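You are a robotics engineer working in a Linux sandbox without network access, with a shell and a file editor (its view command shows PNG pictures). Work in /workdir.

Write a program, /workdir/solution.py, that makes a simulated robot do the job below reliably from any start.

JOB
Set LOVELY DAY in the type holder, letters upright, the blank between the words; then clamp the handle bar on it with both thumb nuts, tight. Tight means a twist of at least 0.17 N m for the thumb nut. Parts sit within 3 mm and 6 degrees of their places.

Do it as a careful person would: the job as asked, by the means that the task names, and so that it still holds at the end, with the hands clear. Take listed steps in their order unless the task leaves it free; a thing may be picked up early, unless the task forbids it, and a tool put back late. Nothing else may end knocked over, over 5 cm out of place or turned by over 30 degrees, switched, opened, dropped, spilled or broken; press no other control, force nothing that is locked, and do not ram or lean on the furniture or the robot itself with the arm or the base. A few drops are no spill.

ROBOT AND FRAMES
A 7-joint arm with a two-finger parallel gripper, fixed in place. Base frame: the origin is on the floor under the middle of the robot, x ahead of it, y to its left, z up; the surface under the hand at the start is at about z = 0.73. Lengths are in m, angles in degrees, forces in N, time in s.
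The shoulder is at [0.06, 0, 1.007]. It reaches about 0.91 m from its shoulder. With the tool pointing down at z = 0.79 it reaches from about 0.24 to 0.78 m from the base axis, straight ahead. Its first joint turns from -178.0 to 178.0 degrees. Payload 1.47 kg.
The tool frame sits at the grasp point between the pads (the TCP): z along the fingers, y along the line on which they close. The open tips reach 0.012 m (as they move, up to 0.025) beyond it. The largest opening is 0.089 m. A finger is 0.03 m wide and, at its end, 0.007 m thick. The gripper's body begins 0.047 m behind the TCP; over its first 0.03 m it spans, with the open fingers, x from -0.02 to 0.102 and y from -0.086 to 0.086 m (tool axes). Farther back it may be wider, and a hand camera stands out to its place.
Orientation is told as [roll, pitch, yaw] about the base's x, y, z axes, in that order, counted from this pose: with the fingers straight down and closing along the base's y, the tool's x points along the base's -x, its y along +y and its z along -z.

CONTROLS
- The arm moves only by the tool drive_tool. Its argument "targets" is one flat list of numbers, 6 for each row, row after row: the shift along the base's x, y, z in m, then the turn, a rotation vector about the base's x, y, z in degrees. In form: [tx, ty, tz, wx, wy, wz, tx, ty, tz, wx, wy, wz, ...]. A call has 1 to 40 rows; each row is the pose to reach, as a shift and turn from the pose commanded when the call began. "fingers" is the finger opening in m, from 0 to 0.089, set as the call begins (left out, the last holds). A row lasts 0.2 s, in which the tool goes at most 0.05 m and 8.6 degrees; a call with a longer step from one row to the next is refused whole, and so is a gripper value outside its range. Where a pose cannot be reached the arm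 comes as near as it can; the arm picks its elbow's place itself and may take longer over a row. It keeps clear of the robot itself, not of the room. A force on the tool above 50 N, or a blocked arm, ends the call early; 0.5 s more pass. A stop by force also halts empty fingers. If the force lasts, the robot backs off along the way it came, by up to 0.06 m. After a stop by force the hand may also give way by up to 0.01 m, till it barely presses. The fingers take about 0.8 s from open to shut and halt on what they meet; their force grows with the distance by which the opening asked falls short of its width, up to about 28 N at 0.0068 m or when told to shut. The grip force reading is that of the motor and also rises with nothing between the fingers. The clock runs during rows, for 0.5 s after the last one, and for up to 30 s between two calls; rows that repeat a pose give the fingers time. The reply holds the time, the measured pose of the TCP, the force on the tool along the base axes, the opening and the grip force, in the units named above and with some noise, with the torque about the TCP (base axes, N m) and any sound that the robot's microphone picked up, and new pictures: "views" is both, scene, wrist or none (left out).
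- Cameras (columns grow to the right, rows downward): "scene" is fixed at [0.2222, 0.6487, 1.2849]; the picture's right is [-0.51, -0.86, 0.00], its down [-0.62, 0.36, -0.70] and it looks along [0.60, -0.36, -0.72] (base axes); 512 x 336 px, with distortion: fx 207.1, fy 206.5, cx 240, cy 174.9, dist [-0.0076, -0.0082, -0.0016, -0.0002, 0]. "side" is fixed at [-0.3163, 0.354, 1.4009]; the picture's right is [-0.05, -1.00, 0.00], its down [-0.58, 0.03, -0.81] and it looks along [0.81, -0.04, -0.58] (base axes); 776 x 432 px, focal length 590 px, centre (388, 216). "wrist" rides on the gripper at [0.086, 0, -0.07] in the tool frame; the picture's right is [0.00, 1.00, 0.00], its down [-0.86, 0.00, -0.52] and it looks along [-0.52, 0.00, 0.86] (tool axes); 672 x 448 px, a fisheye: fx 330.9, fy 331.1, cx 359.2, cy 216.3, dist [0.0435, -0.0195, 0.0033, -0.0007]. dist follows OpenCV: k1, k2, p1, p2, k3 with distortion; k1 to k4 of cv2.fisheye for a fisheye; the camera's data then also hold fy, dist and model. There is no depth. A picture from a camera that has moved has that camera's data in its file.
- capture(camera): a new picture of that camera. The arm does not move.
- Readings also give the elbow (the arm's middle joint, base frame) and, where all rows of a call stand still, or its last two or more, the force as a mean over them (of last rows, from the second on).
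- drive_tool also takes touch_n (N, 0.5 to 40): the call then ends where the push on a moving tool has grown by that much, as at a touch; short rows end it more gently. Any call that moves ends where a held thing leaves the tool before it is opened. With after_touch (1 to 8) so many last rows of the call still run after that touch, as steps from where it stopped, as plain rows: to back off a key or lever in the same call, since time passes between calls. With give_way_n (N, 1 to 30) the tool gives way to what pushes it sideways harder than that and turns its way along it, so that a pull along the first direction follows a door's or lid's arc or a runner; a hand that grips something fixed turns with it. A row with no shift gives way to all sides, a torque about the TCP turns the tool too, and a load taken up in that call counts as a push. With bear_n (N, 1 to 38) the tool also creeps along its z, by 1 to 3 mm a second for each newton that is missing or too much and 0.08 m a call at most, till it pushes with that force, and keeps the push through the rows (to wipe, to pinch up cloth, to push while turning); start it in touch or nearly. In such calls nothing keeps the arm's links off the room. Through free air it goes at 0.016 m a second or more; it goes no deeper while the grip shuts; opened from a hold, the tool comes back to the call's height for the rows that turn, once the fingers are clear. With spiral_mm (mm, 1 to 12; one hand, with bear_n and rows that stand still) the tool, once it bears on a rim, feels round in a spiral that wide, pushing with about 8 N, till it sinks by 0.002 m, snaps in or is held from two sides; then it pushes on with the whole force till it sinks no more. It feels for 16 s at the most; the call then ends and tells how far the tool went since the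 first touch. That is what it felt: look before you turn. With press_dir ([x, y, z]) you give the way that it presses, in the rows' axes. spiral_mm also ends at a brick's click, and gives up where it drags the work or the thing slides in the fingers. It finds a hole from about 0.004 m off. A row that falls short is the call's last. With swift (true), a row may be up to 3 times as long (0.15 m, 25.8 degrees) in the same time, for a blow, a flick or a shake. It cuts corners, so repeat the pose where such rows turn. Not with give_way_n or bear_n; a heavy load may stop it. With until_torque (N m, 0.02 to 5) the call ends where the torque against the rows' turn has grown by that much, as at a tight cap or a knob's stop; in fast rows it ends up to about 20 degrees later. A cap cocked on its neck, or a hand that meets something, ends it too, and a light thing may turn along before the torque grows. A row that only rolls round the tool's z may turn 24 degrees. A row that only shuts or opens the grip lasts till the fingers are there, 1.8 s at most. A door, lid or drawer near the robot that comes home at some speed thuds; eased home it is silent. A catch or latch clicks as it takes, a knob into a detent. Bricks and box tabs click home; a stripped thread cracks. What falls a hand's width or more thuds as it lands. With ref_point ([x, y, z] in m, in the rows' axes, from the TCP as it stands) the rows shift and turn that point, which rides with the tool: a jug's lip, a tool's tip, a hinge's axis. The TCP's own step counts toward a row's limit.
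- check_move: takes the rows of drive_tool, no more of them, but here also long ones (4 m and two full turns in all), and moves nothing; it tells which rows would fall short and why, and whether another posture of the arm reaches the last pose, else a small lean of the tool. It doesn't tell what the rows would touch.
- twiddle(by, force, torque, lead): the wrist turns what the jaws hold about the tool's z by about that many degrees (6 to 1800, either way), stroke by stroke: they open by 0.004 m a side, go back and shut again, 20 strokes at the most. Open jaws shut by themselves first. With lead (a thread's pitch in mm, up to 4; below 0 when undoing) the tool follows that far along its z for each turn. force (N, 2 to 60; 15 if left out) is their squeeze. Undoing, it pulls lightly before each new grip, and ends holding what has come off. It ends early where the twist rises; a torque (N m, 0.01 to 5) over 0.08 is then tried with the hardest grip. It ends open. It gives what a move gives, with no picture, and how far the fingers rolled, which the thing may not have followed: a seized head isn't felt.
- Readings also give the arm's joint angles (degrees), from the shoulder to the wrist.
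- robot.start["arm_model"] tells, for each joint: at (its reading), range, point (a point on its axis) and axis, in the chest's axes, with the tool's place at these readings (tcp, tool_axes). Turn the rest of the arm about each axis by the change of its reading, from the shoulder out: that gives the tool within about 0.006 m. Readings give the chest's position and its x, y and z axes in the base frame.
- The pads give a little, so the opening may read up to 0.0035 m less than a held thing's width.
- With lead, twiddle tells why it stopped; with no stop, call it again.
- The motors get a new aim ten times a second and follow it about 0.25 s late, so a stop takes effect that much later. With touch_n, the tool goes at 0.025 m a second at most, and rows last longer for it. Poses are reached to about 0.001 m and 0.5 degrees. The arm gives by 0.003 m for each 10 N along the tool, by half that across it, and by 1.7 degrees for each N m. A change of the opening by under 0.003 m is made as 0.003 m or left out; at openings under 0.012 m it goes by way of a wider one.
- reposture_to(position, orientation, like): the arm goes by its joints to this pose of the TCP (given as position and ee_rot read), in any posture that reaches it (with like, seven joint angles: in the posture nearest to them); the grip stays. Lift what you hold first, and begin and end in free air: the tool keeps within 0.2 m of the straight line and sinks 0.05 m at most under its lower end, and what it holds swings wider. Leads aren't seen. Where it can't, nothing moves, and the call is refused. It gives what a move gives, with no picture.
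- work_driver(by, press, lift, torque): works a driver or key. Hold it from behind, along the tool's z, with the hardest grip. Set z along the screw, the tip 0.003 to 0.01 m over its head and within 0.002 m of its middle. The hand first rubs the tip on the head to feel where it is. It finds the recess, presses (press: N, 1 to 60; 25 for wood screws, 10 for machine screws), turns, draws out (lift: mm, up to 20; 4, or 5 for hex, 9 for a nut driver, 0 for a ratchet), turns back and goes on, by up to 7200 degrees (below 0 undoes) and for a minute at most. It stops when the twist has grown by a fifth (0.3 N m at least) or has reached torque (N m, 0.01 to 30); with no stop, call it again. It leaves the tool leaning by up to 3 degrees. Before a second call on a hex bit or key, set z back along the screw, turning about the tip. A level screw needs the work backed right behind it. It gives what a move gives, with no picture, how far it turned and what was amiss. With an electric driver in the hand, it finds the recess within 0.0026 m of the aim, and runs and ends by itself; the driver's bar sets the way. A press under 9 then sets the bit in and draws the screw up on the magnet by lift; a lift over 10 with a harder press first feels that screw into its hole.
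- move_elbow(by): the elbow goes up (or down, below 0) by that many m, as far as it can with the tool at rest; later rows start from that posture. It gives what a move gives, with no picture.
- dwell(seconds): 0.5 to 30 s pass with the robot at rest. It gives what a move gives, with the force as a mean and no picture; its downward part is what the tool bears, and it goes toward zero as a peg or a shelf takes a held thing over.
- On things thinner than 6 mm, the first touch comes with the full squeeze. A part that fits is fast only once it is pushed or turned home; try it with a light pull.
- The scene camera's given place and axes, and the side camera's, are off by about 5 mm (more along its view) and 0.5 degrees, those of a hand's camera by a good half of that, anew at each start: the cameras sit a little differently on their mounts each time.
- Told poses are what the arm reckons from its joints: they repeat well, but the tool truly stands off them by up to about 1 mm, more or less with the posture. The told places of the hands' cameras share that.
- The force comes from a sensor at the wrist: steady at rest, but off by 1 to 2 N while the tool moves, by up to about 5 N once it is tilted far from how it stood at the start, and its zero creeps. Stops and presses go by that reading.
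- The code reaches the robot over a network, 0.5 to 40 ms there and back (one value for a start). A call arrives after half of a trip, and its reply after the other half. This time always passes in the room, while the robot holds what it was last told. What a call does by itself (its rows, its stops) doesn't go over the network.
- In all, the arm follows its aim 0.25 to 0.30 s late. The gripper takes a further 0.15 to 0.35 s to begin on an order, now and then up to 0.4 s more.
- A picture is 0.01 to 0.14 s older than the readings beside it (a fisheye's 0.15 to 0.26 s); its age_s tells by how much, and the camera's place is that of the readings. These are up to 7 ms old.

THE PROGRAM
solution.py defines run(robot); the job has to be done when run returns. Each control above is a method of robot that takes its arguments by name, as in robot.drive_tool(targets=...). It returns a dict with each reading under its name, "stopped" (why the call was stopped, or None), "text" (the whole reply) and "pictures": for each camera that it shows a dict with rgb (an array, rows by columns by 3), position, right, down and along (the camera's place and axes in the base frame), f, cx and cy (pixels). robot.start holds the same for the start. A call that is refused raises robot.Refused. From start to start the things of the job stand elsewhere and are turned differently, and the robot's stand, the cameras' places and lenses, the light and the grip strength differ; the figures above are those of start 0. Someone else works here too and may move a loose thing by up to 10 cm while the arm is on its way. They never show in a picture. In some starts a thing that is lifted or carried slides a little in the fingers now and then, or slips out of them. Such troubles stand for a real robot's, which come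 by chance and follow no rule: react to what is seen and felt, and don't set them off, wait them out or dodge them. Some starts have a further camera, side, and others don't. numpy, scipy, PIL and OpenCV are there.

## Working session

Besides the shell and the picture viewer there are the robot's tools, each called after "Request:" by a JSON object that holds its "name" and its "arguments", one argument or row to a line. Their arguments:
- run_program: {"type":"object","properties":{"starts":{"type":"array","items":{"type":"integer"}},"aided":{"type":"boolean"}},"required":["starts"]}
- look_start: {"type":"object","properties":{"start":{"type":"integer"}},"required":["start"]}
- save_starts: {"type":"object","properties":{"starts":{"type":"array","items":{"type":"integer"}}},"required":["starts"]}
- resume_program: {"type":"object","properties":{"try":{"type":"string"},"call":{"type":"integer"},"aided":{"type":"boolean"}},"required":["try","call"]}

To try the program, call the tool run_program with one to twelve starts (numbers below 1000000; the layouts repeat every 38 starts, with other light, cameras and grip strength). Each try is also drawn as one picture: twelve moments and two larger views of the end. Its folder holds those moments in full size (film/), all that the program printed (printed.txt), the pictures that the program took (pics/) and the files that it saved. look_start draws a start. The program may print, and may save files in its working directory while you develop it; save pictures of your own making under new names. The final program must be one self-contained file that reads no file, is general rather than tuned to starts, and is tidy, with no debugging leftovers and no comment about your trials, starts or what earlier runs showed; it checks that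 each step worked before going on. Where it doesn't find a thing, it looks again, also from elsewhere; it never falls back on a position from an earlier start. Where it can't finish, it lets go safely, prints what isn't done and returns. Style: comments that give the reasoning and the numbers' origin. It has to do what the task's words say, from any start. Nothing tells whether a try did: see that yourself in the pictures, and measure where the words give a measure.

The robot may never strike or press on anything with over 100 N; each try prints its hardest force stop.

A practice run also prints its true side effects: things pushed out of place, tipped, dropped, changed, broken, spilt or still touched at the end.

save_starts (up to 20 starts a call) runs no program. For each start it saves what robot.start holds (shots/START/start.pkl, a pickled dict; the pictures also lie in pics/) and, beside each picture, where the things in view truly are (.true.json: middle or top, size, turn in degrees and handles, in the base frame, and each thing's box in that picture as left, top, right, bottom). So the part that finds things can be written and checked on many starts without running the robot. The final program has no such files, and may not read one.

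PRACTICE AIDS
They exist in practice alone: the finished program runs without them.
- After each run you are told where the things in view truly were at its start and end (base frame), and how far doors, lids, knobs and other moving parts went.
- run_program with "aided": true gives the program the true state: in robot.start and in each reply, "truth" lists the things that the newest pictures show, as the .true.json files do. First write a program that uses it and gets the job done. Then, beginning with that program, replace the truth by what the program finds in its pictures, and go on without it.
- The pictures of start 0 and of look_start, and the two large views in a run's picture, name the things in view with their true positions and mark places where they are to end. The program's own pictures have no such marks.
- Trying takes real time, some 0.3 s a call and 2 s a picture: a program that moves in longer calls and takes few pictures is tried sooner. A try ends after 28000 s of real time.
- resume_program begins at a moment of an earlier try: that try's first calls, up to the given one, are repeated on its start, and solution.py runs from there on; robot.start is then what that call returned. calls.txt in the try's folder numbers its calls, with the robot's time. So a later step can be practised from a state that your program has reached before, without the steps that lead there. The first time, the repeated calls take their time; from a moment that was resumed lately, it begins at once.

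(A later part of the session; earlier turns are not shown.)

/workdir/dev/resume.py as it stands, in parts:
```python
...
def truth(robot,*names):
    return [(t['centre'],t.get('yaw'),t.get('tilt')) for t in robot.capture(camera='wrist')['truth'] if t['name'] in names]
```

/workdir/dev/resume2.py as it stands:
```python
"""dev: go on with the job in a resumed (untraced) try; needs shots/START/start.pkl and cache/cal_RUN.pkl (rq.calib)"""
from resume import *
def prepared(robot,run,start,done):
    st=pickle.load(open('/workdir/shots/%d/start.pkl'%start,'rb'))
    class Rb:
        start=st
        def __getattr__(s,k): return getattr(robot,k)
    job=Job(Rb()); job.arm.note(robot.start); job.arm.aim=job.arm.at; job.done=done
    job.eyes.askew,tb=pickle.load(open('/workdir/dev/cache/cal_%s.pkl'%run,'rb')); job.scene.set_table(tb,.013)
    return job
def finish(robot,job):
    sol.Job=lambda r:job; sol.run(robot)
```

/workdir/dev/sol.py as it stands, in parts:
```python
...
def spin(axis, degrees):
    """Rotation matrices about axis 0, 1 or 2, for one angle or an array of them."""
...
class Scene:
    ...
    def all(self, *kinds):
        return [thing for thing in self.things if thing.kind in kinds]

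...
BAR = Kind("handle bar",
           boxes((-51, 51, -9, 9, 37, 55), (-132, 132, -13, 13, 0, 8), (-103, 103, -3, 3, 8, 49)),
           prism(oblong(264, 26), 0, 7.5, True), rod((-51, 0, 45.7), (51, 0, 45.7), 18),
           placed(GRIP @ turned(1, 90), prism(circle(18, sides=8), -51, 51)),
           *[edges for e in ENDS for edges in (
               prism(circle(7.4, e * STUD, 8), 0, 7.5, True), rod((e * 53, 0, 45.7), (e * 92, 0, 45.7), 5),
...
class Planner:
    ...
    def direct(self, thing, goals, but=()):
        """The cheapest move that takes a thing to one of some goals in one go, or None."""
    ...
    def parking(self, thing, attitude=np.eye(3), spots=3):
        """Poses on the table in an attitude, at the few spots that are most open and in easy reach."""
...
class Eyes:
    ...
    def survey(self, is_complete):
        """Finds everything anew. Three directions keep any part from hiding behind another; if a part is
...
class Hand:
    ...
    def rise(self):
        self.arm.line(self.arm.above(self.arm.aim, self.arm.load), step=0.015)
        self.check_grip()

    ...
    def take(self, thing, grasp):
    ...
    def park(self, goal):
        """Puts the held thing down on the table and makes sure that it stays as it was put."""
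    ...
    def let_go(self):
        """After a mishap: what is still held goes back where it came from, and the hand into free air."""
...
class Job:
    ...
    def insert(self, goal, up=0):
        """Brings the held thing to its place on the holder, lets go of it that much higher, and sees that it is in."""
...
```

```bash
cd /workdir && sed -n 945,1440p dev/sol.py
```

```text
            thing.letter = thing.letter or witnessed
            if thing.letter:                # in one picture alone, a leaning block may pass for a standing one
                things.append(thing)
    for holder in holders:
        things += find_seated_blank(pictures, holder)
    find_loose(scene, pictures, things, NUT, "brass", 2)
    find_loose(scene, pictures, things, BLANK, "wood", len(WORDS) - sum(t.kind in (LETTER, BLANK) for t in things))
    return things


# ---------------------------------------------------------------- choosing grasps and moves

Grasp = namedtuple("Grasp", "cost grip width")      # grip: the thing's pose in the tool frame
Goal = namedtuple("Goal", "cost pose")
Move = namedtuple("Move", "cost thing grasp goal")
SLACK = 8 * MM                                      # the least that the fingers open beyond a thing's width


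def holds(thing):
    """How the pads can close on a thing: the line they close on, the width there, a cost, and points to cover."""
    x, y, z = thing.pose[:3, :3].T
    if thing.kind is NUT:
        wheel = carry(thing.pose, np.outer(np.linspace(-3, 8.5, 5), Z * MM))
        if thing.round:
            return [(line, 24 * MM, 0, wheel) for line in spin(2, np.arange(0, 180, 15)) @ y]
        across = unit(np.cross(y, Z))               # a poor hold, but it gets a tipped nut out of a corner
        width = extent(thing.solids, across) + extent(thing.solids, -across)
        return [(y, 24 * MM, 0, wheel), (across, width, 6, thing.at[None])]
    if thing.kind is BAR:                           # the grip is round, so the hand may lean away from the wall
        lines = [y * c + z * s for c, s, _ in spin(2, np.arange(-90, 90, 18)) @ X]
        return [(line, 18 * MM, 8 * abs(line[2]), (thing.pose @ GRIP)[None, :3, 3]) for line in lines]
    if thing.kind is HOLDER:                        # by the top of one stud, over the type
        return [(x, 6 * MM, 0, carry(thing.pose, np.linspace((STUD, 0, 38), (STUD, 0, 52), 8) * MM))]
    body = carry(thing.solids[0], list(itertools.product(np.linspace(-1, 1, 7), repeat=3)))
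    return [(y, 20 * MM, 0, body), (x, 16 * MM, 0.5, body), (z, np.ptp(body @ z), 3, body)]


def grasp_at(line, points, tilt, offset, bite):
    """The tool's pose with the tips a bite (mm) past the nearest of the points, and shifted aside by an offset."""
    down = unit(line[2] * line - Z)
    along = Rotation.from_rotvec(tilt * line, degrees=True).apply(down)
    aside = np.cross(line, along)
    tips = (points @ along).min() + bite * MM
    middle = points[points @ along < tips].mean(0)
    return pose(middle + (tips - TIPS - middle @ along) * along + offset * MM * aside, np.c_[aside, line, along])


def grasps(thing):
    """All ways to take a thing. Tilts of 36 and 54 degrees add up to the quarter turn that stands a thing up.

    A finger is twice as wide as a block, so offsets keep it off the next block.
    """
    offsets, bites = (0,) if thing.kind is BAR else (0, 6, -6), (11, 7.5)
    if not thing.upright:                           # the tips' corners leave little choice over the table
        offsets, bites = range(-12, 13, 3), (11, 9, 7, 5)
    found = []
    for (line, width, cost, points), side, tilt, offset, bite in itertools.product(
            holds(thing), (1, -1), (0, 12, -12, 24, -24, 36, -36, 45, -45, 54, -54), offsets, bites):
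        if abs(line[2]) < 0.6:
            tool = grasp_at(side * line, points, tilt, offset, bite)
            found.append(Grasp(cost + (tilt / 20) ** 2 + abs(offset) / 20 + (11 - bite) / 2,
                               inverse(tool) @ thing.pose, width))
    return sorted(found, key=lambda grasp: grasp.cost)


class Planner:
    """Finds moves whose poses are in reach and whose ways down are clear. Costs count about 1 for each
    drawback of the size of a 20 degree tilt."""

    def __init__(self, scene, arm):
        self.scene, self.arm = scene, arm
        self.dice, self.whim = np.random.default_rng(0), 0      # after a mishap, chance varies the choice

    def effort(self, tool, width, solids, load=boxes(), slack=SLACK):
        """The cost of coming straight down to a pose and of gripping there; inf if blocked or out of reach."""
        opening = width + slack
        hand = tool @ hand_boxes(opening, width)
        if -extent(hand, -Z) < TABLE + 1.5 * MM:
            return np.inf
        to_wall = clearance(hand, self.scene.wall)
        if to_wall < 5 * MM:
            return np.inf
        gap = clearance(np.concatenate([raised(hand, h * MM) for h in (0, 15, 35)]), solids)
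        if gap < 1.2 * MM:
            return np.inf
        q, strain = self.arm.kinematics.solve(tool)
        if q is None or clearance(self.arm.body(q, opening)[-2:], np.concatenate([solids, self.scene.wall])) < 5 * MM:
            return np.inf
        strain = max(strain, self.arm.kinematics.solve(self.arm.above(tool, load))[1])
        return strain + max(0, 1.5 - gap / (3 * MM)) + max(0, 2 - to_wall / (15 * MM))

    def placing(self, kind, grasp, goals, solids, limit=np.inf):
        """The cheapest of some goals for a thing in a grasp, with its cost; None if all cost more than a limit."""
        best = None
        for goal in goals:
            if goal.cost < limit:
                tool = goal.pose @ inverse(grasp.grip)
                cost = goal.cost + 4 * (1 + tool[2, 2])
                cost += self.effort(tool, grasp.width, solids, grasp.grip @ kind.solids)
                if cost < limit:
                    best, limit = Goal(cost, goal.pose), cost
        return best

    def direct(self, thing, goals, but=()):
        """The cheapest move that takes a thing to one of some goals in one go, or None."""
        solids, best = self.scene.solids(but=(thing, *but)), Move(np.inf, None, None, None)
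        others = self.scene.solids(but=(thing, *but, *self.scene.all(HOLDER)))
        goals = [goal for goal in goals if clearance(goal.pose @ thing.kind.solids, others) > -2 * MM]
        ups = np.reshape([goal.pose[2, :3] for goal in goals], (-1, 3))
        lean = np.radians(70 if thing.kind is BAR and not thing.upright else 60)        # the most for the hand
        for grasp in grasps(thing):
            if grasp.cost > best.cost:
                break
            fitting = list(itertools.compress(goals, ups @ grasp.grip[2, :3] < -np.cos(lean)))
            if fitting:
                cost = grasp.cost + self.whim * self.dice.random()
                cost += self.effort(thing.pose @ inverse(grasp.grip), grasp.width, solids)
                goal = cost < best.cost and self.placing(thing.kind, grasp, fitting, solids, best.cost - cost)
                if goal:
                    best = Move(cost + goal.cost, thing, grasp, goal.pose)
        return best if best.thing else None

    def parking(self, thing, attitude=np.eye(3), spots=3):
        """Poses on the table in an attitude, at the few spots that are most open and in easy reach."""
        scene, solids = self.scene, self.scene.solids(but=(thing,))
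        rests = pose(axes=attitude) @ thing.kind.solids
        radius = max(extent(rests, X), extent(rests, Y))
        choice = []
        for point in table_grid(scene.table, 30 * MM, 0, -0.06).reshape(-1, 3):
            reach = (point - self.arm.kinematics.shoulder)[:2]
            if 0.3 < np.linalg.norm(reach) < 0.62 and abs(heading(reach)) < 95:
                speck = pose(point + 12 * MM * Z) @ boxes((-1, 1, -1, 1, -1, 1))
                room = min(clearance(speck, solids[1:]), clearance(speck, scene.wall) - 0.06, radius + 0.1)
                cost = np.linalg.norm(point - thing.at) - 20 * room + self.whim * self.dice.random() / 5
                choice.append((cost, *point))
        goals, taken = [], []
        for _, *point in sorted(choice):
            if len(taken) < spots and all(np.linalg.norm(np.subtract(point, other)) > 0.05 for other in taken):
                poses = [pose(point + extent(rests, -Z) * Z, spin(2, yaw) @ attitude) for yaw in range(0, 360, 30)]
                poses = [p for p in poses if clearance(p @ thing.kind.solids, solids[1:]) > 15 * MM
                         and scene.has_room(p @ thing.kind.solids)]
                goals += [Goal(len(taken) / 2, p) for p in poses]
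                taken += [point] if poses else []
        return goals

    def stages(self, thing, goals):
        """Pairs of stops on the table and of what is to be reached from there, the most direct ones first."""
        def stops(attitudes, spots=1):
            drops = (0, 3, 6, 9) if thing.kind is NUT and not thing.upright else (0,)   # tilted tips reach below a nut
            return [Goal(cost + drop ** 2 / 6, raised(where, drop * MM)) for attitude in attitudes
                    for cost, where in self.parking(thing, attitude, spots) for drop in drops]

        standing = stops(spin(0, [0, 180] if thing.kind is BLANK else [0]), 3)
        yield standing, goals
        if thing.upright:
            return
        if thing.kind is BAR:               # the hand can't turn it all the way, but it rights itself from 35 degrees
            nearer = stops(spin(0, [22, -22]), 3)
            yield nearer, []
        else:
            nearer = stops([spin(axis, turn) for axis in (0, 1) for turn in (90, -90)])
            yield nearer, standing
        yield stops([thing.pose[:3, :3]]), standing + nearer

    def toward(self, thing, goals, but=()):
        """The first move toward some goals, by way of the table where it takes more than one grasp.

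        Without goals, the thing is to stand upright in the open. None if there is no way.
        """
        move = goals and thing.upright and self.direct(thing, goals, but)
        if move:
            return move
        for stops, onward in self.stages(thing, goals):
            for _ in range(6):
                move = self.direct(thing, stops, but)
                if not move:
                    break
                if not onward or self.direct(Thing(thing.kind, thing.kind.on_table(move.goal)), onward, (thing, *but)):
                    return move
                stops = [goal for goal in stops if np.linalg.norm(turn_between(goal.pose, move.goal)) > 40]
        return None

    def next_move(self, choices, goals, keep):
        """The next move for the handiest of some things, or else one that takes something out of its way."""
        for plan in (lambda t: goals and t.upright and self.direct(t, goals), lambda t: self.toward(t, goals)):
            moves = [move for move in map(plan, choices) if move]
            if moves:
                return min(moves, key=lambda move: move.cost)
        thing = choices[0]
        ends = np.concatenate([thing.solids] + [goal.pose @ thing.kind.solids for goal in goals[:1]])
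        near = sorted((t for t in self.scene.all(LETTER, BLANK, NUT, BAR) if t is not thing and t not in keep),
                      key=lambda t: clearance(t.solids, ends))[:4]
        for crowd in [[t] for t in near] + [near]:
            if self.toward(thing, goals, crowd):
                for other in crowd:
                    move = self.toward(other, [])
                    if move:
                        return move
        raise Trouble(f"no way was found to move the {thing.kind.name}")

    def stroke(self, nut, home):
        """The tool's pose in the middle of the longest stroke that turns a nut on its stud, and its half angle.

        The bar's post stands 19 mm from the stud, so a long stroke needs the fingers set off or leaning away.
        """
        solids, step, best = self.scene.solids(but=(nut,)), 7.5, (0, None)
        nut = Thing(NUT, home)                              # there is least room at the end of the thread
        wheel = holds(nut)[0][3]
        for tilt, offset in itertools.product((0, 12, -12, 20, -20, 36, -36, 50, -50), (9, -9)):
            tools = [grasp_at(line, wheel, tilt, offset, 10) for line in spin(2, np.arange(0, 360, step)) @ X]
            efforts = np.array([self.effort(tool, 24 * MM, solids) for tool in tools])
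            # A stroke is driven by rows, so it must neither change the posture nor near the last joint's stop.
            joints = np.array([self.arm.kinematics.solve(tool)[0] or np.full(7, 999) for tool in tools])
            efforts[(abs(joints - np.roll(joints, 1, 0)).max(1) > 20) | (abs(joints[:, 6]) > 158)] = np.inf
            for count in range(13, int(best[0]), -1):
                worst = np.max([np.roll(efforts, -k) for k in range(count)], 0)
                if worst.min() < 8:
                    first = tools[worst.argmin()]
                    best = count, about(nut.at, (count - 1) * step / 2) @ first
                    break
            if best[0] >= 10:
                break
        if best[0] < 5:
            raise Trouble("there is no room to turn a thumb nut")
        return best[1], (best[0] - 1) * step / 2


# ---------------------------------------------------------------- looking

class Eyes:
    """Takes the pictures and keeps the scene up to date."""

    def __init__(self, robot, scene, arm):
        self.scene, self.arm = scene, arm
        self.first = [Picture(data, arm.at @ hand_boxes(arm.width)) for data in robot.start["pictures"].values()]
        self.lens = carry(inverse(arm.at), robot.start["pictures"]["wrist"]["position"])
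        self.askew = None                   # the camera's true pose in its told one, once that is known

    def picture(self):
        picture = self.arm.picture()
        picture.eye = picture.told if self.askew is None else picture.told @ self.askew
        return picture

    def look(self, target, facing, slant, distance):
        """A picture of a point, taken toward a heading and slanting that much from the vertical, or None.

        The aim is 16 degrees off the tool's z, in the part of the picture that the fingers leave free.
        A view that is out of reach or too near the wall is tried again from nearer the robot.
        """
        arm, scene = self.arm, self.scene
        axes = pose(axes=spin(2, facing) @ spin(1, 16 - slant)) @ DOWN
        lens = target + distance * spin(2, facing) @ spin(1, -slant) @ Z
        inward = unit((arm.kinematics.shoulder + 0.25 * scene.table[:3, 1] - lens) * [1, 1, 0])
        for back, swing in itertools.product(np.arange(0, 0.25, 0.03), (0, 25, -25)):
            tool = pose(lens + back * inward, spin(2, swing)) @ axes @ pose(-self.lens)
            q, strain = arm.kinematics.solve(tool)
            if strain < 4:
                body = arm.body(q, arm.width)
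                if (clearance(body, scene.wall) > 36 * MM and clearance(body, scene.solids()) > 15 * MM
                        and -extent(body, -Z) > scene.sky and arm.travel(tool)):
                    return self.picture()
        return None

    def close_up(self, target):
        """Two near pictures of a point, from either side along the table."""
        self.arm.fingers(WIDE)
        pictures = [self.look(target, heading(self.scene.table[:3, 0]) + facing, 15, 0.21) for facing in (0, 180)]
        return [picture for picture in pictures if picture]

    def overview(self):
        """The first pictures may miss the ends of the table, so the hand looks at both from high up.

        From afar, the table's back edge is found only to 15 mm, so the wall is taken to stand right on it.
        """
        scene = self.scene
        scene.set_table(find_table(self.first), wall_gap=0)
        ahead = heading(scene.table[:3, 1])
        more = [self.look(spin(2, ahead + side) @ [0.5, 0, TABLE], ahead + 180, 5, 0.38) for side in (25, -25)]
        scene.set_table(find_table(self.first + [p for p in more if p]), wall_gap=0)

    def sweep(self, passes):
        """Passes along the table, each at a depth (-1 front, 1 back), toward a heading and at a slant."""
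        table, (length, width) = self.scene.table, HALF
        foot = carry(inverse(table), self.arm.kinematics.shoulder)[0]
        stops = np.linspace(min(length - 0.1, foot + 0.5) - 0.04, max(-length + 0.1, foot - 0.45) + 0.04, 5)
        pictures = [self.look(carry(table, (along, depth * width, 0)), heading(table[:3, 0]) + facing, slant, 0.27)
                    for k, (depth, facing, slant) in enumerate(passes) for along in stops[::(-1) ** k]]
        return [picture for picture in pictures if picture]

    def survey(self, is_complete):
        """Finds everything anew. Three directions keep any part from hiding behind another; if a part is
        missing all the same, three more follow."""
        scene, pictures = self.scene, []
        self.arm.fingers(WIDE)
        if self.askew is None:
            self.overview()
        for passes in ([(0.6, -90, 0), (-0.45, 0, 20), (0.15, 180, 20)], [(-0.7, -90, 0), (0.4, 0, 5), (-0.5, 180, 5)]):
            pictures += self.sweep(passes)
            if self.askew is None:
                for _ in range(2):          # with a rough correction, more of the sightings are matched up
                    askew = calibrate(group_labels(pictures, scene))
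                    for picture in pictures:
                        picture.eye = picture.told @ askew
                scene.set_table(find_table(pictures), wall_gap=13 * MM)         # measured: 15 to 17 mm
                self.askew = askew
            scene.things = find_things(scene, pictures)
            if is_complete():
                return
        raise Trouble("not all the parts are in sight")

    def glance(self):
        """A picture from where the hand is. Bare table in the place of a part means that someone moved it."""
        picture = self.picture()
        for thing in self.scene.things:
            core = carry(thing.solids[0], list(itertools.product((-0.6, 0, 0.6), repeat=3)))
            core = core[picture.sees(core, self.arm.at @ self.arm.load[:1]) & (picture.detail(core) > 0.8)]
            if len(core) > 12 and picture.sample(picture.masks["bare"], core).mean() > 0.6:
                raise Trouble(f"the {thing.kind.name} is no longer where it was")
        return picture

    def refit(self, thing, pictures, spread, riders=()):
        """The pose of a thing near its supposed one, as some pictures show it.

        Letters that ride on it count too, since their labels are far sharper marks than any edge.
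        """
        def hiding(part):
            others = [t for t in self.scene.things if t is not part]
            return np.concatenate([bodies(others), self.arm.at @ self.arm.load[:1]])

        def labelled(part):
            return part.letter and any(label_shows(part.pose, picture, hiding(part)) for picture in pictures)

        parts = [thing] + list(filter(labelled, riders))
        scores = [(matcher(part, pictures, hiding(part)), inverse(thing.pose) @ part.pose) for part in parts]
        where, match = climb(lambda poses: np.mean([score(poses @ at) for score, at in scores], 0), thing.pose, spread)
        if match < (0.65 if labelled(thing) else 0.22 if thing.kind is HOLDER else 0.33):
            raise Trouble(f"the {thing.kind.name} is not where it should be")
        return where


# ---------------------------------------------------------------- handling

GENTLE = 4          # N: twice the force sensor's error in motion, and too little to shift the loose holder
# Shifts with which to feel for a hole: like a sunflower's seeds they fill a disc of 3 mm evenly, from the middle out.
ASIDE = [pose(0.6 * MM * np.sqrt(k) * spin(2, 137.5 * k) @ X) for k in range(25)]


class Hand:
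    """Picks things up and puts them down. All that goes down goes slowly and stops at a touch of a few newtons."""

    def __init__(self, scene, arm, eyes, planner):
        self.scene, self.arm, self.eyes, self.planner = scene, arm, eyes, planner
        self.held = None                    # the thing in the fingers, with the pose from which it was taken
        self.grasp = None

    def hover(self, tool):
        if not self.arm.travel(self.arm.above(tool, self.arm.load)):
            raise Trouble("the arm finds no way through the air")
        self.check_grip()

    def lower(self, tool, step=0.04, touch=GENTLE):
        """Goes down to a pose; tells how far short of it a touch ended the move."""
        self.arm.line(tool, step, touch_n=touch)
        self.check_grip()
        return self.arm.at[2, 3] - tool[2, 3]

    def press(self, force, sway=0):
        """Bears down for a while, perhaps swaying to and fro in three directions; tells how far the hand sank."""
        arm, aim, height = self.arm, self.arm.aim, self.arm.at[2, 3]
        ways = spin(2, [0, 60, 120] if sway else [0]) @ X
        arm.drive([pose(side * sway * way) @ aim for way in ways for side in (1, 1, -1, -1, -1, 1, 0)],
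                  bear_n=force, press_dir=[0, 0, -1])
        arm.aim = raised(aim, arm.at[2, 3] - aim[2, 3] - 0.5 * MM * force)     # measured: the command leads by that
        self.check_grip()
        return height - arm.at[2, 3]

    def ease_in(self, tool, up):
        """Lowers a block into its pocket, which leaves it 0.6 mm of play, to a height over the tool's pose at home.

        A block that only rubs goes on under a steady push. One that bears on the rim, 15 to 21 mm short,
        is lifted off and tried a little aside.
        """
        def short():
            return self.arm.at[2, 3] - tool[2, 3]

        for aside in ASIDE:
            self.lower(raised(aside @ tool, 24 * MM))
            if self.lower(raised(aside @ tool, up - MM)) < 3 * MM:
                return
            while short() > up + 2 * MM and self.press(8) > MM:
                pass
            self.arm.line(raised(self.arm.at, MM))
            if short() < 14.5 * MM:
                return
            if short() > 24 * MM:
                break
            self.arm.line(raised(self.arm.at, 24 * MM - short()))
        raise Trouble(f"the {self.held.kind.name} does not go into its pocket")

    def slip_over(self, tool, drop, swing):
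        """Lowers the bar or a nut over the studs, which leave it 1 mm of play; there it sinks deeper by a drop.

        Where it lands on a stud's tip, it is lifted off and tried a little aside, and turned by up to a swing.
        The bar can also catch 6 mm short of home; swaying frees it.
        """
        highest = drop
        for k, aside in enumerate(ASIDE):
            aside = aside @ about(tool[:3, 3], swing * np.sin(2 * k))
            self.lower(raised(aside @ tool, highest + 4 * MM))
            short = self.lower(raised(aside @ tool, -MM), step=2 * MM, touch=3) - MM
            highest = max(highest, short)
            if short < highest - 0.6 * drop:
                for sway in (1.5 * MM, 1.5 * MM, 2.5 * MM):
                    short -= self.press(5, sway) if short > 1.5 * MM else 0
                if short < 7.5 * MM:
                    return
            if highest > drop + 8 * MM:
                break
            self.arm.line(raised(self.arm.at, highest + 4 * MM - short))
        raise Trouble(f"the {self.held.kind.name} does not go over the stud")

    def rise(self):
        self.arm.line(self.arm.above(self.arm.aim, self.arm.load), step=0.015)
        self.check_grip()

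    def holding(self):
        """The pads give, so the opening reads up to 3.5 mm less than the width."""
        return self.held is not None and -3.5 * MM < self.arm.width - self.grasp.width < 2 * MM

    def check_grip(self):
        if self.held and not self.holding():
            raise Trouble(f"the {self.held.kind.name} is not in the fingers")

    def opening(self, tool, width, but):
        """The wider of two openings, where the neighbours leave room for it."""
        solids = self.scene.solids(but=(but,))
        wide, narrow = (self.planner.effort(tool, width, solids, slack=k * SLACK) for k in (2, 1))
        return width + SLACK * (2 if wide < narrow + 0.6 else 1)

    def take(self, thing, grasp):
        arm, tool = self.arm, thing.pose @ inverse(grasp.grip)
        arm.fingers(self.opening(tool, grasp.width, thing))
        self.hover(tool)
        spin_doubt = 0 if thing.round else 1 if thing.kind is BAR else 3
        thing.pose = self.eyes.refit(thing, [self.eyes.glance()], [1.5, 1.5, 0, 0, 0, spin_doubt])
        tool = thing.pose @ inverse(grasp.grip)
        short = self.lower(tool)
        if short > 3 * MM:
            raise Trouble(f"the fingers met something beside the {thing.kind.name}")
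        if arm.reply["stopped"]:            # a tip is on the table
            arm.line(raised(arm.at, 1.5 * MM))
        arm.fingers(0)
        self.held, self.grasp = thing, grasp._replace(grip=inverse(arm.at) @ thing.pose)
        self.grasp.grip[1, 3] = grasp.grip[1, 3]        # the pads have centred it
        self.scene.things.remove(thing)
        arm.load = self.grasp.grip @ thing.kind.solids
        self.check_grip()

    def release(self, where):
        arm, thing = self.arm, self.held
        arm.fingers(self.opening(arm.at, self.grasp.width, None))
        self.held, arm.load, thing.pose = None, boxes(), where
        self.scene.things.append(thing)
        if abs(arm.at[2, 1]) > 0.7:         # the hand lies on its side, with one finger under the thing
            arm.line(arm.aim @ pose(-35 * MM * Z), step=0.01, touch_n=10)
        self.rise()

    def tool_for(self, goal):
        return goal @ inverse(self.grasp.grip)

    def park(self, goal):
        """Puts the held thing down on the table and makes sure that it stays as it was put."""
        thing = self.held
        self.hover(self.tool_for(goal))
        self.eyes.glance()
        if self.lower(raised(self.tool_for(goal), -MM)) > 10 * MM:
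            raise Trouble(f"something is in the way under the {thing.kind.name}")
        self.release(thing.kind.on_table(goal))
        pictures = self.eyes.close_up(thing.at)
        thing.pose = self.eyes.refit(thing, pictures, [2, 2, 0, 0, 0, 3])
        if thing.kind is BLANK and thing.pose[2, 2] < -0.9:
            thing.pose = thing.pose @ turned(0, 180)
        if thing.kind is LETTER and thing.upright and not thing.letter:
            read_label(thing, pictures)
            if not thing.letter:
                raise Trouble("a label can't be read")

    def let_go(self):
        """After a mishap: what is still held goes back where it came from, and the hand into free air."""
        arm = self.arm
        if self.holding():
            tool = self.held.pose @ inverse(self.grasp.grip)
            try:
                self.rise()
                self.hover(tool)
            except Trouble:
```

```bash
cd /workdir && cat > solution.py <<'E'
import sys; sys.path.insert(0,'/workdir/dev')
from resume2 import *
def run(robot):
    job=prepared(robot,'055_start268',268,0)
    job.eyes.survey(job.take_stock)
    bar=job.scene.all(BAR)[0]
    for r in (60,52,45):
        goals=[g for roll in (r,-r) for g in job.planner.parking(bar,spin(0,roll),3)]
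        m=job.planner.direct(bar,goals); print('move',r,len(goals),m and (m.cost,m.goal))
        if m: break
    job.hand.take(bar,m.grasp); job.hand.rise()
    try: job.hand.park(m.goal)
    except Trouble as t: print(t); job.hand.let_go()
    print('toppled at clock',job.arm.reply['clock'],truth(robot,'handle bar'))
    try: job.eyes.survey(job.take_stock)
    except Trouble as t: print(t)
E
cat dev/resume.py; sed -n 1440,1740p dev/sol.py
```

```text
"""dev: rebuild a Job in a resumed try from a saved fit of that try"""
import sys,pickle,glob,os; sys.path.insert(0,'/workdir/dev')
import importlib.util as u
sp=u.spec_from_file_location('devtrace','/workdir/dev/trace.py'); m=u.module_from_spec(sp); sp.loader.exec_module(m)
import sol
from sol import *
say=m.install(sol,keep=True)
KINDS={k.name:k for k in (LETTER,BLANK,NUT,HOLDER,BAR,REST,NUT_BLOCK)}
def job_at(robot,run,fit):
    R='/workdir/runs/%s/'%run
    st=pickle.load(open(R+'start.pkl' if os.path.exists(R+'start.pkl') else '/workdir/shots/3/start.pkl','rb'))
    st['chest position']=robot.start['chest position']
    class Rb:
        start=st
        def __getattr__(s,k): return getattr(robot,k)
    job=Job(Rb()); job.arm.note(robot.start); job.arm.aim=job.arm.at
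    s=pickle.load(open(sorted(glob.glob(R+'survey*.pkl'))[0],'rb')); job.scene.set_table(s['table'],.013)
    d=pickle.load(open(R+'fit%03d.pkl'%fit,'rb')); job.eyes.askew=d['askew']
    job.scene.things=[Thing(KINDS[k],w,l) for k,w,l in d['things']]
    if d['holding']:
        k=KINDS[d['holding'][0]]; job.hand.held=Thing(k,job.arm.at@d['grip'],d['holding'][1])
        job.hand.grasp=Grasp(0,d['grip'],{NUT:.024,BAR:.018}.get(k,round(job.arm.width*250)/250)); job.arm.load=d['load']
    return job
def truth(robot,*names):
    return [(t['centre'],t.get('yaw'),t.get('tilt')) for t in robot.capture(camera='wrist')['truth'] if t['name'] in names]
            except Trouble:
                tool = raised(arm.aim, TABLE + extent(arm.aim @ arm.load, -Z))
            if self.holding():
                arm.line(tool, touch_n=GENTLE)
        self.held, arm.load = None, boxes()
        if arm.reply["grip_force"] > 5:     # fingers that are open already could only push something over
            arm.fingers(min(WIDE, max(arm.width + SLACK, 0.02)))
        self.rise()


# ---------------------------------------------------------------- the job

STEPS = ("setting the type", "laying the handle bar on it", "starting the thumb nuts", "tightening them")
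MISHAPS = 15                    # each of the 13 parts may slip from the fingers once, and then some
ENGAGED, HOME = 57, 51.3        # mm: the middle of a nut that has dropped onto its thread, and of one on the plate
PITCH = 1 * MM                  # measured, and the usual one on a stud of 6 mm
STUD_ROOM = 85 * MM             # from a stud to the wall: the 68 mm out to the hand's knuckles, and a margin
SNUG = 0.1                      # N m: clearly more than the 0.03 of a nut that runs free
ENOUGH = 0.21                   # N m: the 0.17 asked for, and the 0.04 by which readings scatter
TIGHT = 0.26                    # N m: the aim; weak fingers may slip round the nut a little before that


class Job:
    def __init__(self, robot):
        self.scene = Scene()
        self.arm = Arm(robot, self.scene)
        self.eyes = Eyes(robot, self.scene, self.arm)
        self.planner = Planner(self.scene, self.arm)
        self.hand = Hand(self.scene, self.arm, self.eyes, self.planner)
        self.done = 0                       # how many of the steps
        self.holder_came_from = None

    # ------------------------------------------------------------ what stands where

    @property
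    def holder(self):
        return self.scene.all(HOLDER)[0]

    def seat(self, k):
        middle = TYPE_HEIGHT - (15 if WORDS[k] == " " else TALL / 2)
        return self.holder.pose @ pose(np.array([POCKETS[k], 0, middle]) * MM)

    def on_stud(self, end, height):
        return self.holder.pose @ pose(np.array([end * STUD, 0, height]) * MM)

    def blocks_for(self, k):
        return [t for t in self.scene.all(LETTER, BLANK) if (t.letter if t.kind is LETTER else " ") == WORDS[k]]

    def block_in(self, k):
        """The right block, if it sits in a pocket the right way round."""
        for thing in self.blocks_for(k):
            along = thing.pose[:3, 0] @ self.holder.pose[:3, 0]
            if thing.upright and apart(thing.pose, self.seat(k)) < 3 * MM and (
                    abs(along) if thing.kind is BLANK else along) > np.cos(np.radians(6)):
                return thing
        return None

    def bar_on(self):
        """The bar, if both its holes are round the studs; a nut takes it the last 6 mm down."""
        for bar in self.scene.all(BAR):
            holes = carry(inverse(self.holder.pose) @ bar.pose, np.outer(ENDS, STUD * MM * X)) / MM
            if (abs(abs(holes) - [STUD, 0, MOUNTED + 2]) < [4, 4, 7]).all():
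                return bar
        return None

    def nut_on(self, end):
        return next((t for t in self.scene.all(NUT) if t.pose[2, 2] > 0.95 and t.at[2] > TABLE + 45 * MM
                     and np.hypot(*(t.at - self.on_stud(end, 0)[:3, 3])[:2]) < 6 * MM), None)

    def mounted(self):
        """Everything that is in its place on the holder."""
        things = [*map(self.block_in, range(len(WORDS))), self.bar_on(), *map(self.nut_on, ENDS)]
        return [thing for thing in things if thing]

    def take_stock(self):
        """After a survey: settles which way the text runs, and tells whether all parts have been found."""
        scene = self.scene
        if [len(scene.all(kind)) for kind in (HOLDER, BAR, NUT)] != [1, 1, 2]:
            return False
        # The holder is alike at both ends. The text is to be upright for the robot, unless it has been begun.
        ways = []
        for _ in ENDS:
            self.holder.pose = self.holder.pose @ turned(2, 180)
            ways.append((len(self.mounted()) + 0.1 * self.holder.pose[:3, 1] @ self.holder.at, self.holder.pose))
        self.holder.pose = max(ways, key=lambda way: way[0])[1]
        over_type = self.holder.pose @ boxes((-100, 100, -20, 20, 30, 90))
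        if self.done and clearance(scene.all(BAR)[0].solids, over_type) < 0:        # it hides the proofread type
            scene.things = [t for t in scene.things if t.kind not in (LETTER, BLANK)]
            return True
        letters = Counter(t.letter for t in scene.all(LETTER) if t.letter)
        return len(scene.all(LETTER)) == len(WORDS) - 1 and len(scene.all(BLANK)) == 1 and letters <= Counter(WORDS)

    def find_holder(self, pictures, yaw_doubt=0):
        """Refits the holder, with all that is on it, and gives the correction."""
        change = self.eyes.refit(self.holder, pictures, [0.8, 0.8, 0, 0, 0, yaw_doubt], self.mounted())
        change = change @ inverse(self.holder.pose)
        for thing in self.mounted() + [self.holder]:
            thing.pose = change @ thing.pose
        return change

    # ------------------------------------------------------------ bringing parts to the holder

    def fetch(self, choices, goals):
        """Regrasps and clears the way as needed, and ends holding one of some things; gives the goal for it."""
        for _ in range(6):
            move = self.planner.next_move(choices, goals, self.mounted())
            self.hand.take(move.thing, move.grasp)
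            self.hand.rise()
            if any(move.goal is goal.pose for goal in goals):
                return move.goal
            self.hand.park(move.goal)
            if not goals and move.thing.upright and move.thing in choices:
                return None
        raise Trouble(f"the {choices[0].kind.name} can't be got into a good grasp")

    def insert(self, goal, up=0):
        """Brings the held thing to its place on the holder, lets go of it that much higher, and sees that it is in."""
        hand, thing = self.hand, self.hand.held
        hand.hover(hand.tool_for(raised(goal, up)))
        is_block = thing.kind in (LETTER, BLANK)            # the bar and the nuts hide too much to tell the heading
        goal = self.find_holder([self.eyes.glance()], yaw_doubt=0.3 * is_block) @ goal
        if is_block:
            hand.ease_in(hand.tool_for(goal), up)
        elif thing.kind is BAR:
            hand.slip_over(hand.tool_for(goal), drop=17 * MM, swing=0.5)
        else:
            hand.slip_over(hand.tool_for(goal), drop=4 * MM, swing=0)
        hand.release(goal)
        self.confirm(thing, [self.eyes.glance()])

    def confirm(self, thing, pictures):
        """The thing is to be seen where it belongs. Seen aslant, one that is stuck too high seems shifted."""
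        seen = self.eyes.refit(thing, pictures, [0.7, 0.7, 0, 0, 0, 0])
        if apart(seen, thing.pose) > (5 if thing.kind is BAR else 3) * MM:
            raise Trouble(f"the {thing.kind.name} has not settled in its place")

    def set_type(self):
        for thing in self.scene.all(LETTER):
            if not thing.letter:            # a label is read once its block stands upright
                self.fetch([thing], [])
        if not self.take_stock():
            raise Trouble("the labels do not spell the words")
        for k in range(len(WORDS)):
            if self.block_in(k):
                continue
            # Where the fingers have no room beside the neighbours, a block is let go part of the way in.
            goals = [Goal(cost, raised(self.seat(k), up * MM) @ turned(2, turn))
                     for cost, up in ((0, 0), (4, 9), (5, 12.5)) for turn in ((0, 180) if WORDS[k] == " " else (0,))]
            goal = self.fetch([t for t in self.blocks_for(k) if t not in self.mounted()], goals)
            up = goal[2, 3] - self.seat(k)[2, 3]
            self.insert(raised(goal, -up), up)

    def draw_out(self):
        """Beside the wall the hand has no room for the nuts, so the holder is drawn out, by less than the 5 cm
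        that a thing may move. It goes end by end, by its studs: drawn as a whole, it would tip."""
        scene, hand, back = self.scene, self.hand, self.scene.table[:3, 1]
        for _ in range(6):
            holder = self.holder
            nearer_end = Thing(HOLDER, holder.pose @ turned(2, 180 * (holder.pose[:3, 0] @ back < 0)))
            lacking = STUD_ROOM - clearance(nearer_end.solids[1:], scene.wall)
            # Drawn by one end, a bar's middle follows a third of the way across it, and all the way along it.
            follows = (1 + 2 * nearer_end.pose[:3, 0] @ back) / 3
            way = min(lacking + 7 * MM, (46 * MM - np.linalg.norm(holder.at - self.holder_came_from)) / follows)
            if lacking < 0 or way < 5 * MM:
                return
            shift = pose(-way * back)
            in_the_way = [t for t in scene.all(NUT, BAR) if clearance(shift @ holder.solids, t.solids) < 15 * MM]
            if in_the_way:
                self.fetch(in_the_way[:1], [])
                continue
            move = self.planner.direct(nearer_end, [Goal(0, shift @ nearer_end.pose)], [holder, *self.mounted()])
            if not move:
                return
            holder.pose = nearer_end.pose
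            hand.take(holder, move.grasp)
            self.arm.line(shift @ self.arm.aim, step=3 * MM, touch_n=15)
            hand.release(shift @ holder.pose)
            self.eyes.survey(self.take_stock)

    def proofread(self):
        """Looks over the whole line before the bar covers it. Its length also gives the holder's exact heading."""
        line = [self.block_in(k) for k in range(len(WORDS))]
        if not all(line):
            raise Trouble("a block is out of its pocket")
        pictures = self.eyes.close_up(self.holder.at + TALL * MM * Z)
        self.find_holder(pictures, yaw_doubt=0.3)
        for block in line:
            self.confirm(block, pictures)

    def mount_bar(self):
        goals = [Goal(0, raised(self.holder.pose, MOUNTED * MM) @ turned(2, turn)) for turn in (0, 180)]
        self.insert(self.fetch(self.scene.all(BAR), goals))

    def start_nut(self, end):
        goals = [Goal(0, self.on_stud(end, ENGAGED) @ turned(2, turn)) for turn in range(0, 360, 20)]
        self.insert(self.fetch([t for t in self.scene.all(NUT) if t not in self.mounted()], goals))

    # ------------------------------------------------------------ turning the nuts

    def twist(self, nut):
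        """The torque that a nut holds against the hand: the one about the TCP, and that of the force on its lever."""
        return self.arm.reply["moment"][2] + np.cross(self.arm.at[:3, 3] - nut.at, self.arm.force)[2]

    def turn_nut(self, end, most, torque, step):
        """Turns a nut on, stroke by stroke, by at most some degrees or until it holds a torque; gives what it held.

        The torque is read after each step of so many degrees. The highest reading may be a jolt, so the next counts.
        """
        arm, hand, nut = self.arm, self.hand, self.nut_on(end)
        home = self.on_stud(end, HOME)
        middle, half = self.planner.stroke(nut, home)
        middle = pose(-home[:3, 3]) @ middle

        def round_stud(first, last, row=24):
            """The tool's poses from one angle of the stroke to another. A still row lets the fingers shut or open."""
            angles = np.linspace(first, last, int(np.ceil(abs(last - first) / row)) + 1)
            return [arm.aim] + [pose(nut.at, spin(2, angle)) @ middle for angle in angles[1:]]

        start = round_stud(0, half)[-1]
        arm.fingers(24 * MM + SLACK)
        hand.hover(start)
        nut.pose = self.eyes.refit(nut, [self.eyes.glance()], [1, 1, 0, 0, 0, 0])
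        if not self.nut_on(end):
            raise Trouble("a thumb nut is not on its stud")
        if hand.lower(round_stud(0, half)[-1]) > 3 * MM:
            raise Trouble("the fingers met something beside a thumb nut")
        twists = [0, 0]
        for _ in range(int(most / 2 / half)):
            free, angle = self.twist(nut), half
            while angle > -half and twists[0] < torque:
                last, angle = angle, max(angle - step, -half)
                arm.drive(round_stud(last, angle)[last < half:], fingers=0, swift=True)
                if not -3.5 * MM < arm.width - 24 * MM < 2.5 * MM:
                    raise Trouble("a thumb nut is not in the fingers")
                twists = sorted(twists + [self.twist(nut) - free])[-2:]
            nut.pose = raised(nut.pose, -min(PITCH * (half - angle) / 360, nut.at[2] - home[2, 3]))
            arm.drive(round_stud(angle, half), fingers=24 * MM + SLACK, swift=True)
            if arm.reply["stopped"]:
                raise Trouble("the hand was held up beside a thumb nut")
            if twists[0] >= torque:
                break
        hand.rise()
        return twists[0]

    def tighten(self):
        """A nut that is tightened alone levers the bar up at the other end. So both are spun down to 1 mm over
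        the plate, one is made snug, and then they are tightened in turn, the last time to check."""
        for end in ENDS:
            gap = self.nut_on(end).at[2] - TABLE - HOME * MM
            if gap > 1.5 * MM:
                self.turn_nut(end, (gap - MM) / PITCH * 360, SNUG, step=90)
        for end, torque in ((1, SNUG), (-1, TIGHT), (1, TIGHT), (-1, TIGHT)):
            if self.turn_nut(end, 1200, torque, step=7.5) < min(torque, ENOUGH):
                raise Trouble("a thumb nut does not get tight")

    # ------------------------------------------------------------ the whole

    def work(self):
        """Surveys the table and does whatever is still to do."""
        self.eyes.survey(self.take_stock)
        if self.holder_came_from is None:
            self.holder_came_from = self.holder.at.copy()
        if self.scene.all(LETTER):
            self.done = 0
            self.set_type()
            self.draw_out()
            self.proofread()
        self.done = 1
        if not self.bar_on():
            self.mount_bar()
        self.done = 2
        for end in ENDS:
            if not self.nut_on(end):
                self.start_nut(end)
        self.done = 3
        self.tighten()
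        self.done = 4


def run(robot):
    job = Job(robot)
    for mishaps in range(MISHAPS):
        try:
            job.work()
            break
        except (Trouble, robot.Refused) as trouble:
            print(f"Mishap: {trouble}.")
            job.hand.let_go()
            job.planner.whim = mishaps
            if job.arm.knocks > 1:          # the room is not as it seems, so going on would not be safe
                break
    job.arm.line(raised(job.arm.aim, 0.05))
    print(f"Not done: {', '.join(STEPS[job.done:])}." if STEPS[job.done:] else "Done: the type is set and clamped.")
```

Request:
{"name": "resume_program", "arguments": {
  "try": "055_start268",
  "call": 281,
  "aided": true
}}

```text
start 268: the program ran to its end; ended at 722 s after 116 calls; force stops 0; side effects: none; picture: runs/059_start268/film.png
truly, at the start (base frame, m): type holder middle [0.553, 0.246, 0.756], turned -45.0 degrees; letter block middle [0.39, 0.275, 0.747], turned 58.0 degrees; letter block middle [0.326, 0.277, 0.747], turned -40.0 degrees; letter block middle [0.273, 0.492, 0.747], turned -27.0 degrees; blank block middle [0.447, 0.181, 0.745], turned 69.0 degrees; letter block middle [0.276, 0.286, 0.747], turned -55.0 degrees; letter block middle [0.576, 0.304, 0.747], turned 153.0 degrees; letter block middle [0.422, 0.22, 0.747], turned 25.0 degrees; letter block middle [0.456, 0.251, 0.747], turned -34.0 degrees; letter block middle [0.239, 0.335, 0.747], turned 103.0 degrees; letter block middle [0.446, 0.568, 0.747], turned -161.0 degrees; handle bar middle [0.634, 0.376, 0.757], turned -22.0 degrees; thumb nut middle [0.547, 0.126, 0.738], turned 136.0 degrees; thumb nut middle [0.824, 0.106, 0.738], turned -174.0 degrees; type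 rest middle [0.373, 0.426, 0.739], turned -45.0 degrees
truly, at the end (base frame, m): type holder middle [0.553, 0.246, 0.756], turned -45.0 degrees; letter block middle [0.603, 0.197, 0.748], turned -45.0 degrees; letter block middle [0.617, 0.182, 0.748], turned -45.0 degrees; letter block middle [0.532, 0.267, 0.748], turned -45.0 degrees; blank block middle [0.574, 0.225, 0.749], turned -45.0 degrees; letter block middle [0.49, 0.309, 0.748], turned -45.0 degrees; letter block middle [0.589, 0.211, 0.748], turned -45.0 degrees; letter block middle [0.504, 0.295, 0.748], turned -45.0 degrees; letter block middle [0.561, 0.238, 0.748], turned -45.0 degrees; letter block middle [0.518, 0.281, 0.748], turned -45.0 degrees; letter block middle [0.546, 0.253, 0.748], turned -45.0 degrees; handle bar middle [0.217, 0.571, 0.741], turned -120.0 degrees; thumb nut middle [0.547, 0.126, 0.738], turned 136.0 degrees; thumb nut middle [0.824, 0.106, 0.738], turned -174.0 degrees; type rest middle [0.373, 0.426, 0.739], turned -45.0 degrees; tall trunk card middle [-0.124, 0.678, 0.843], turned -45.0 degrees
move 60 24 (np.float64(4.329953463186879), array([[-0.5,  0.4,  0.7,  0.2],
       [-0.9, -0.3, -0.4,  0.6],
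       [ 0.0, -0.9,  0.5,  0.7],
       [ 0.0,  0.0,  0.0,  1.0]]))
the handle bar is not where it should be
toppled at clock 652.4 [([0.217, 0.571, 0.741], -120.0, 96)]
```

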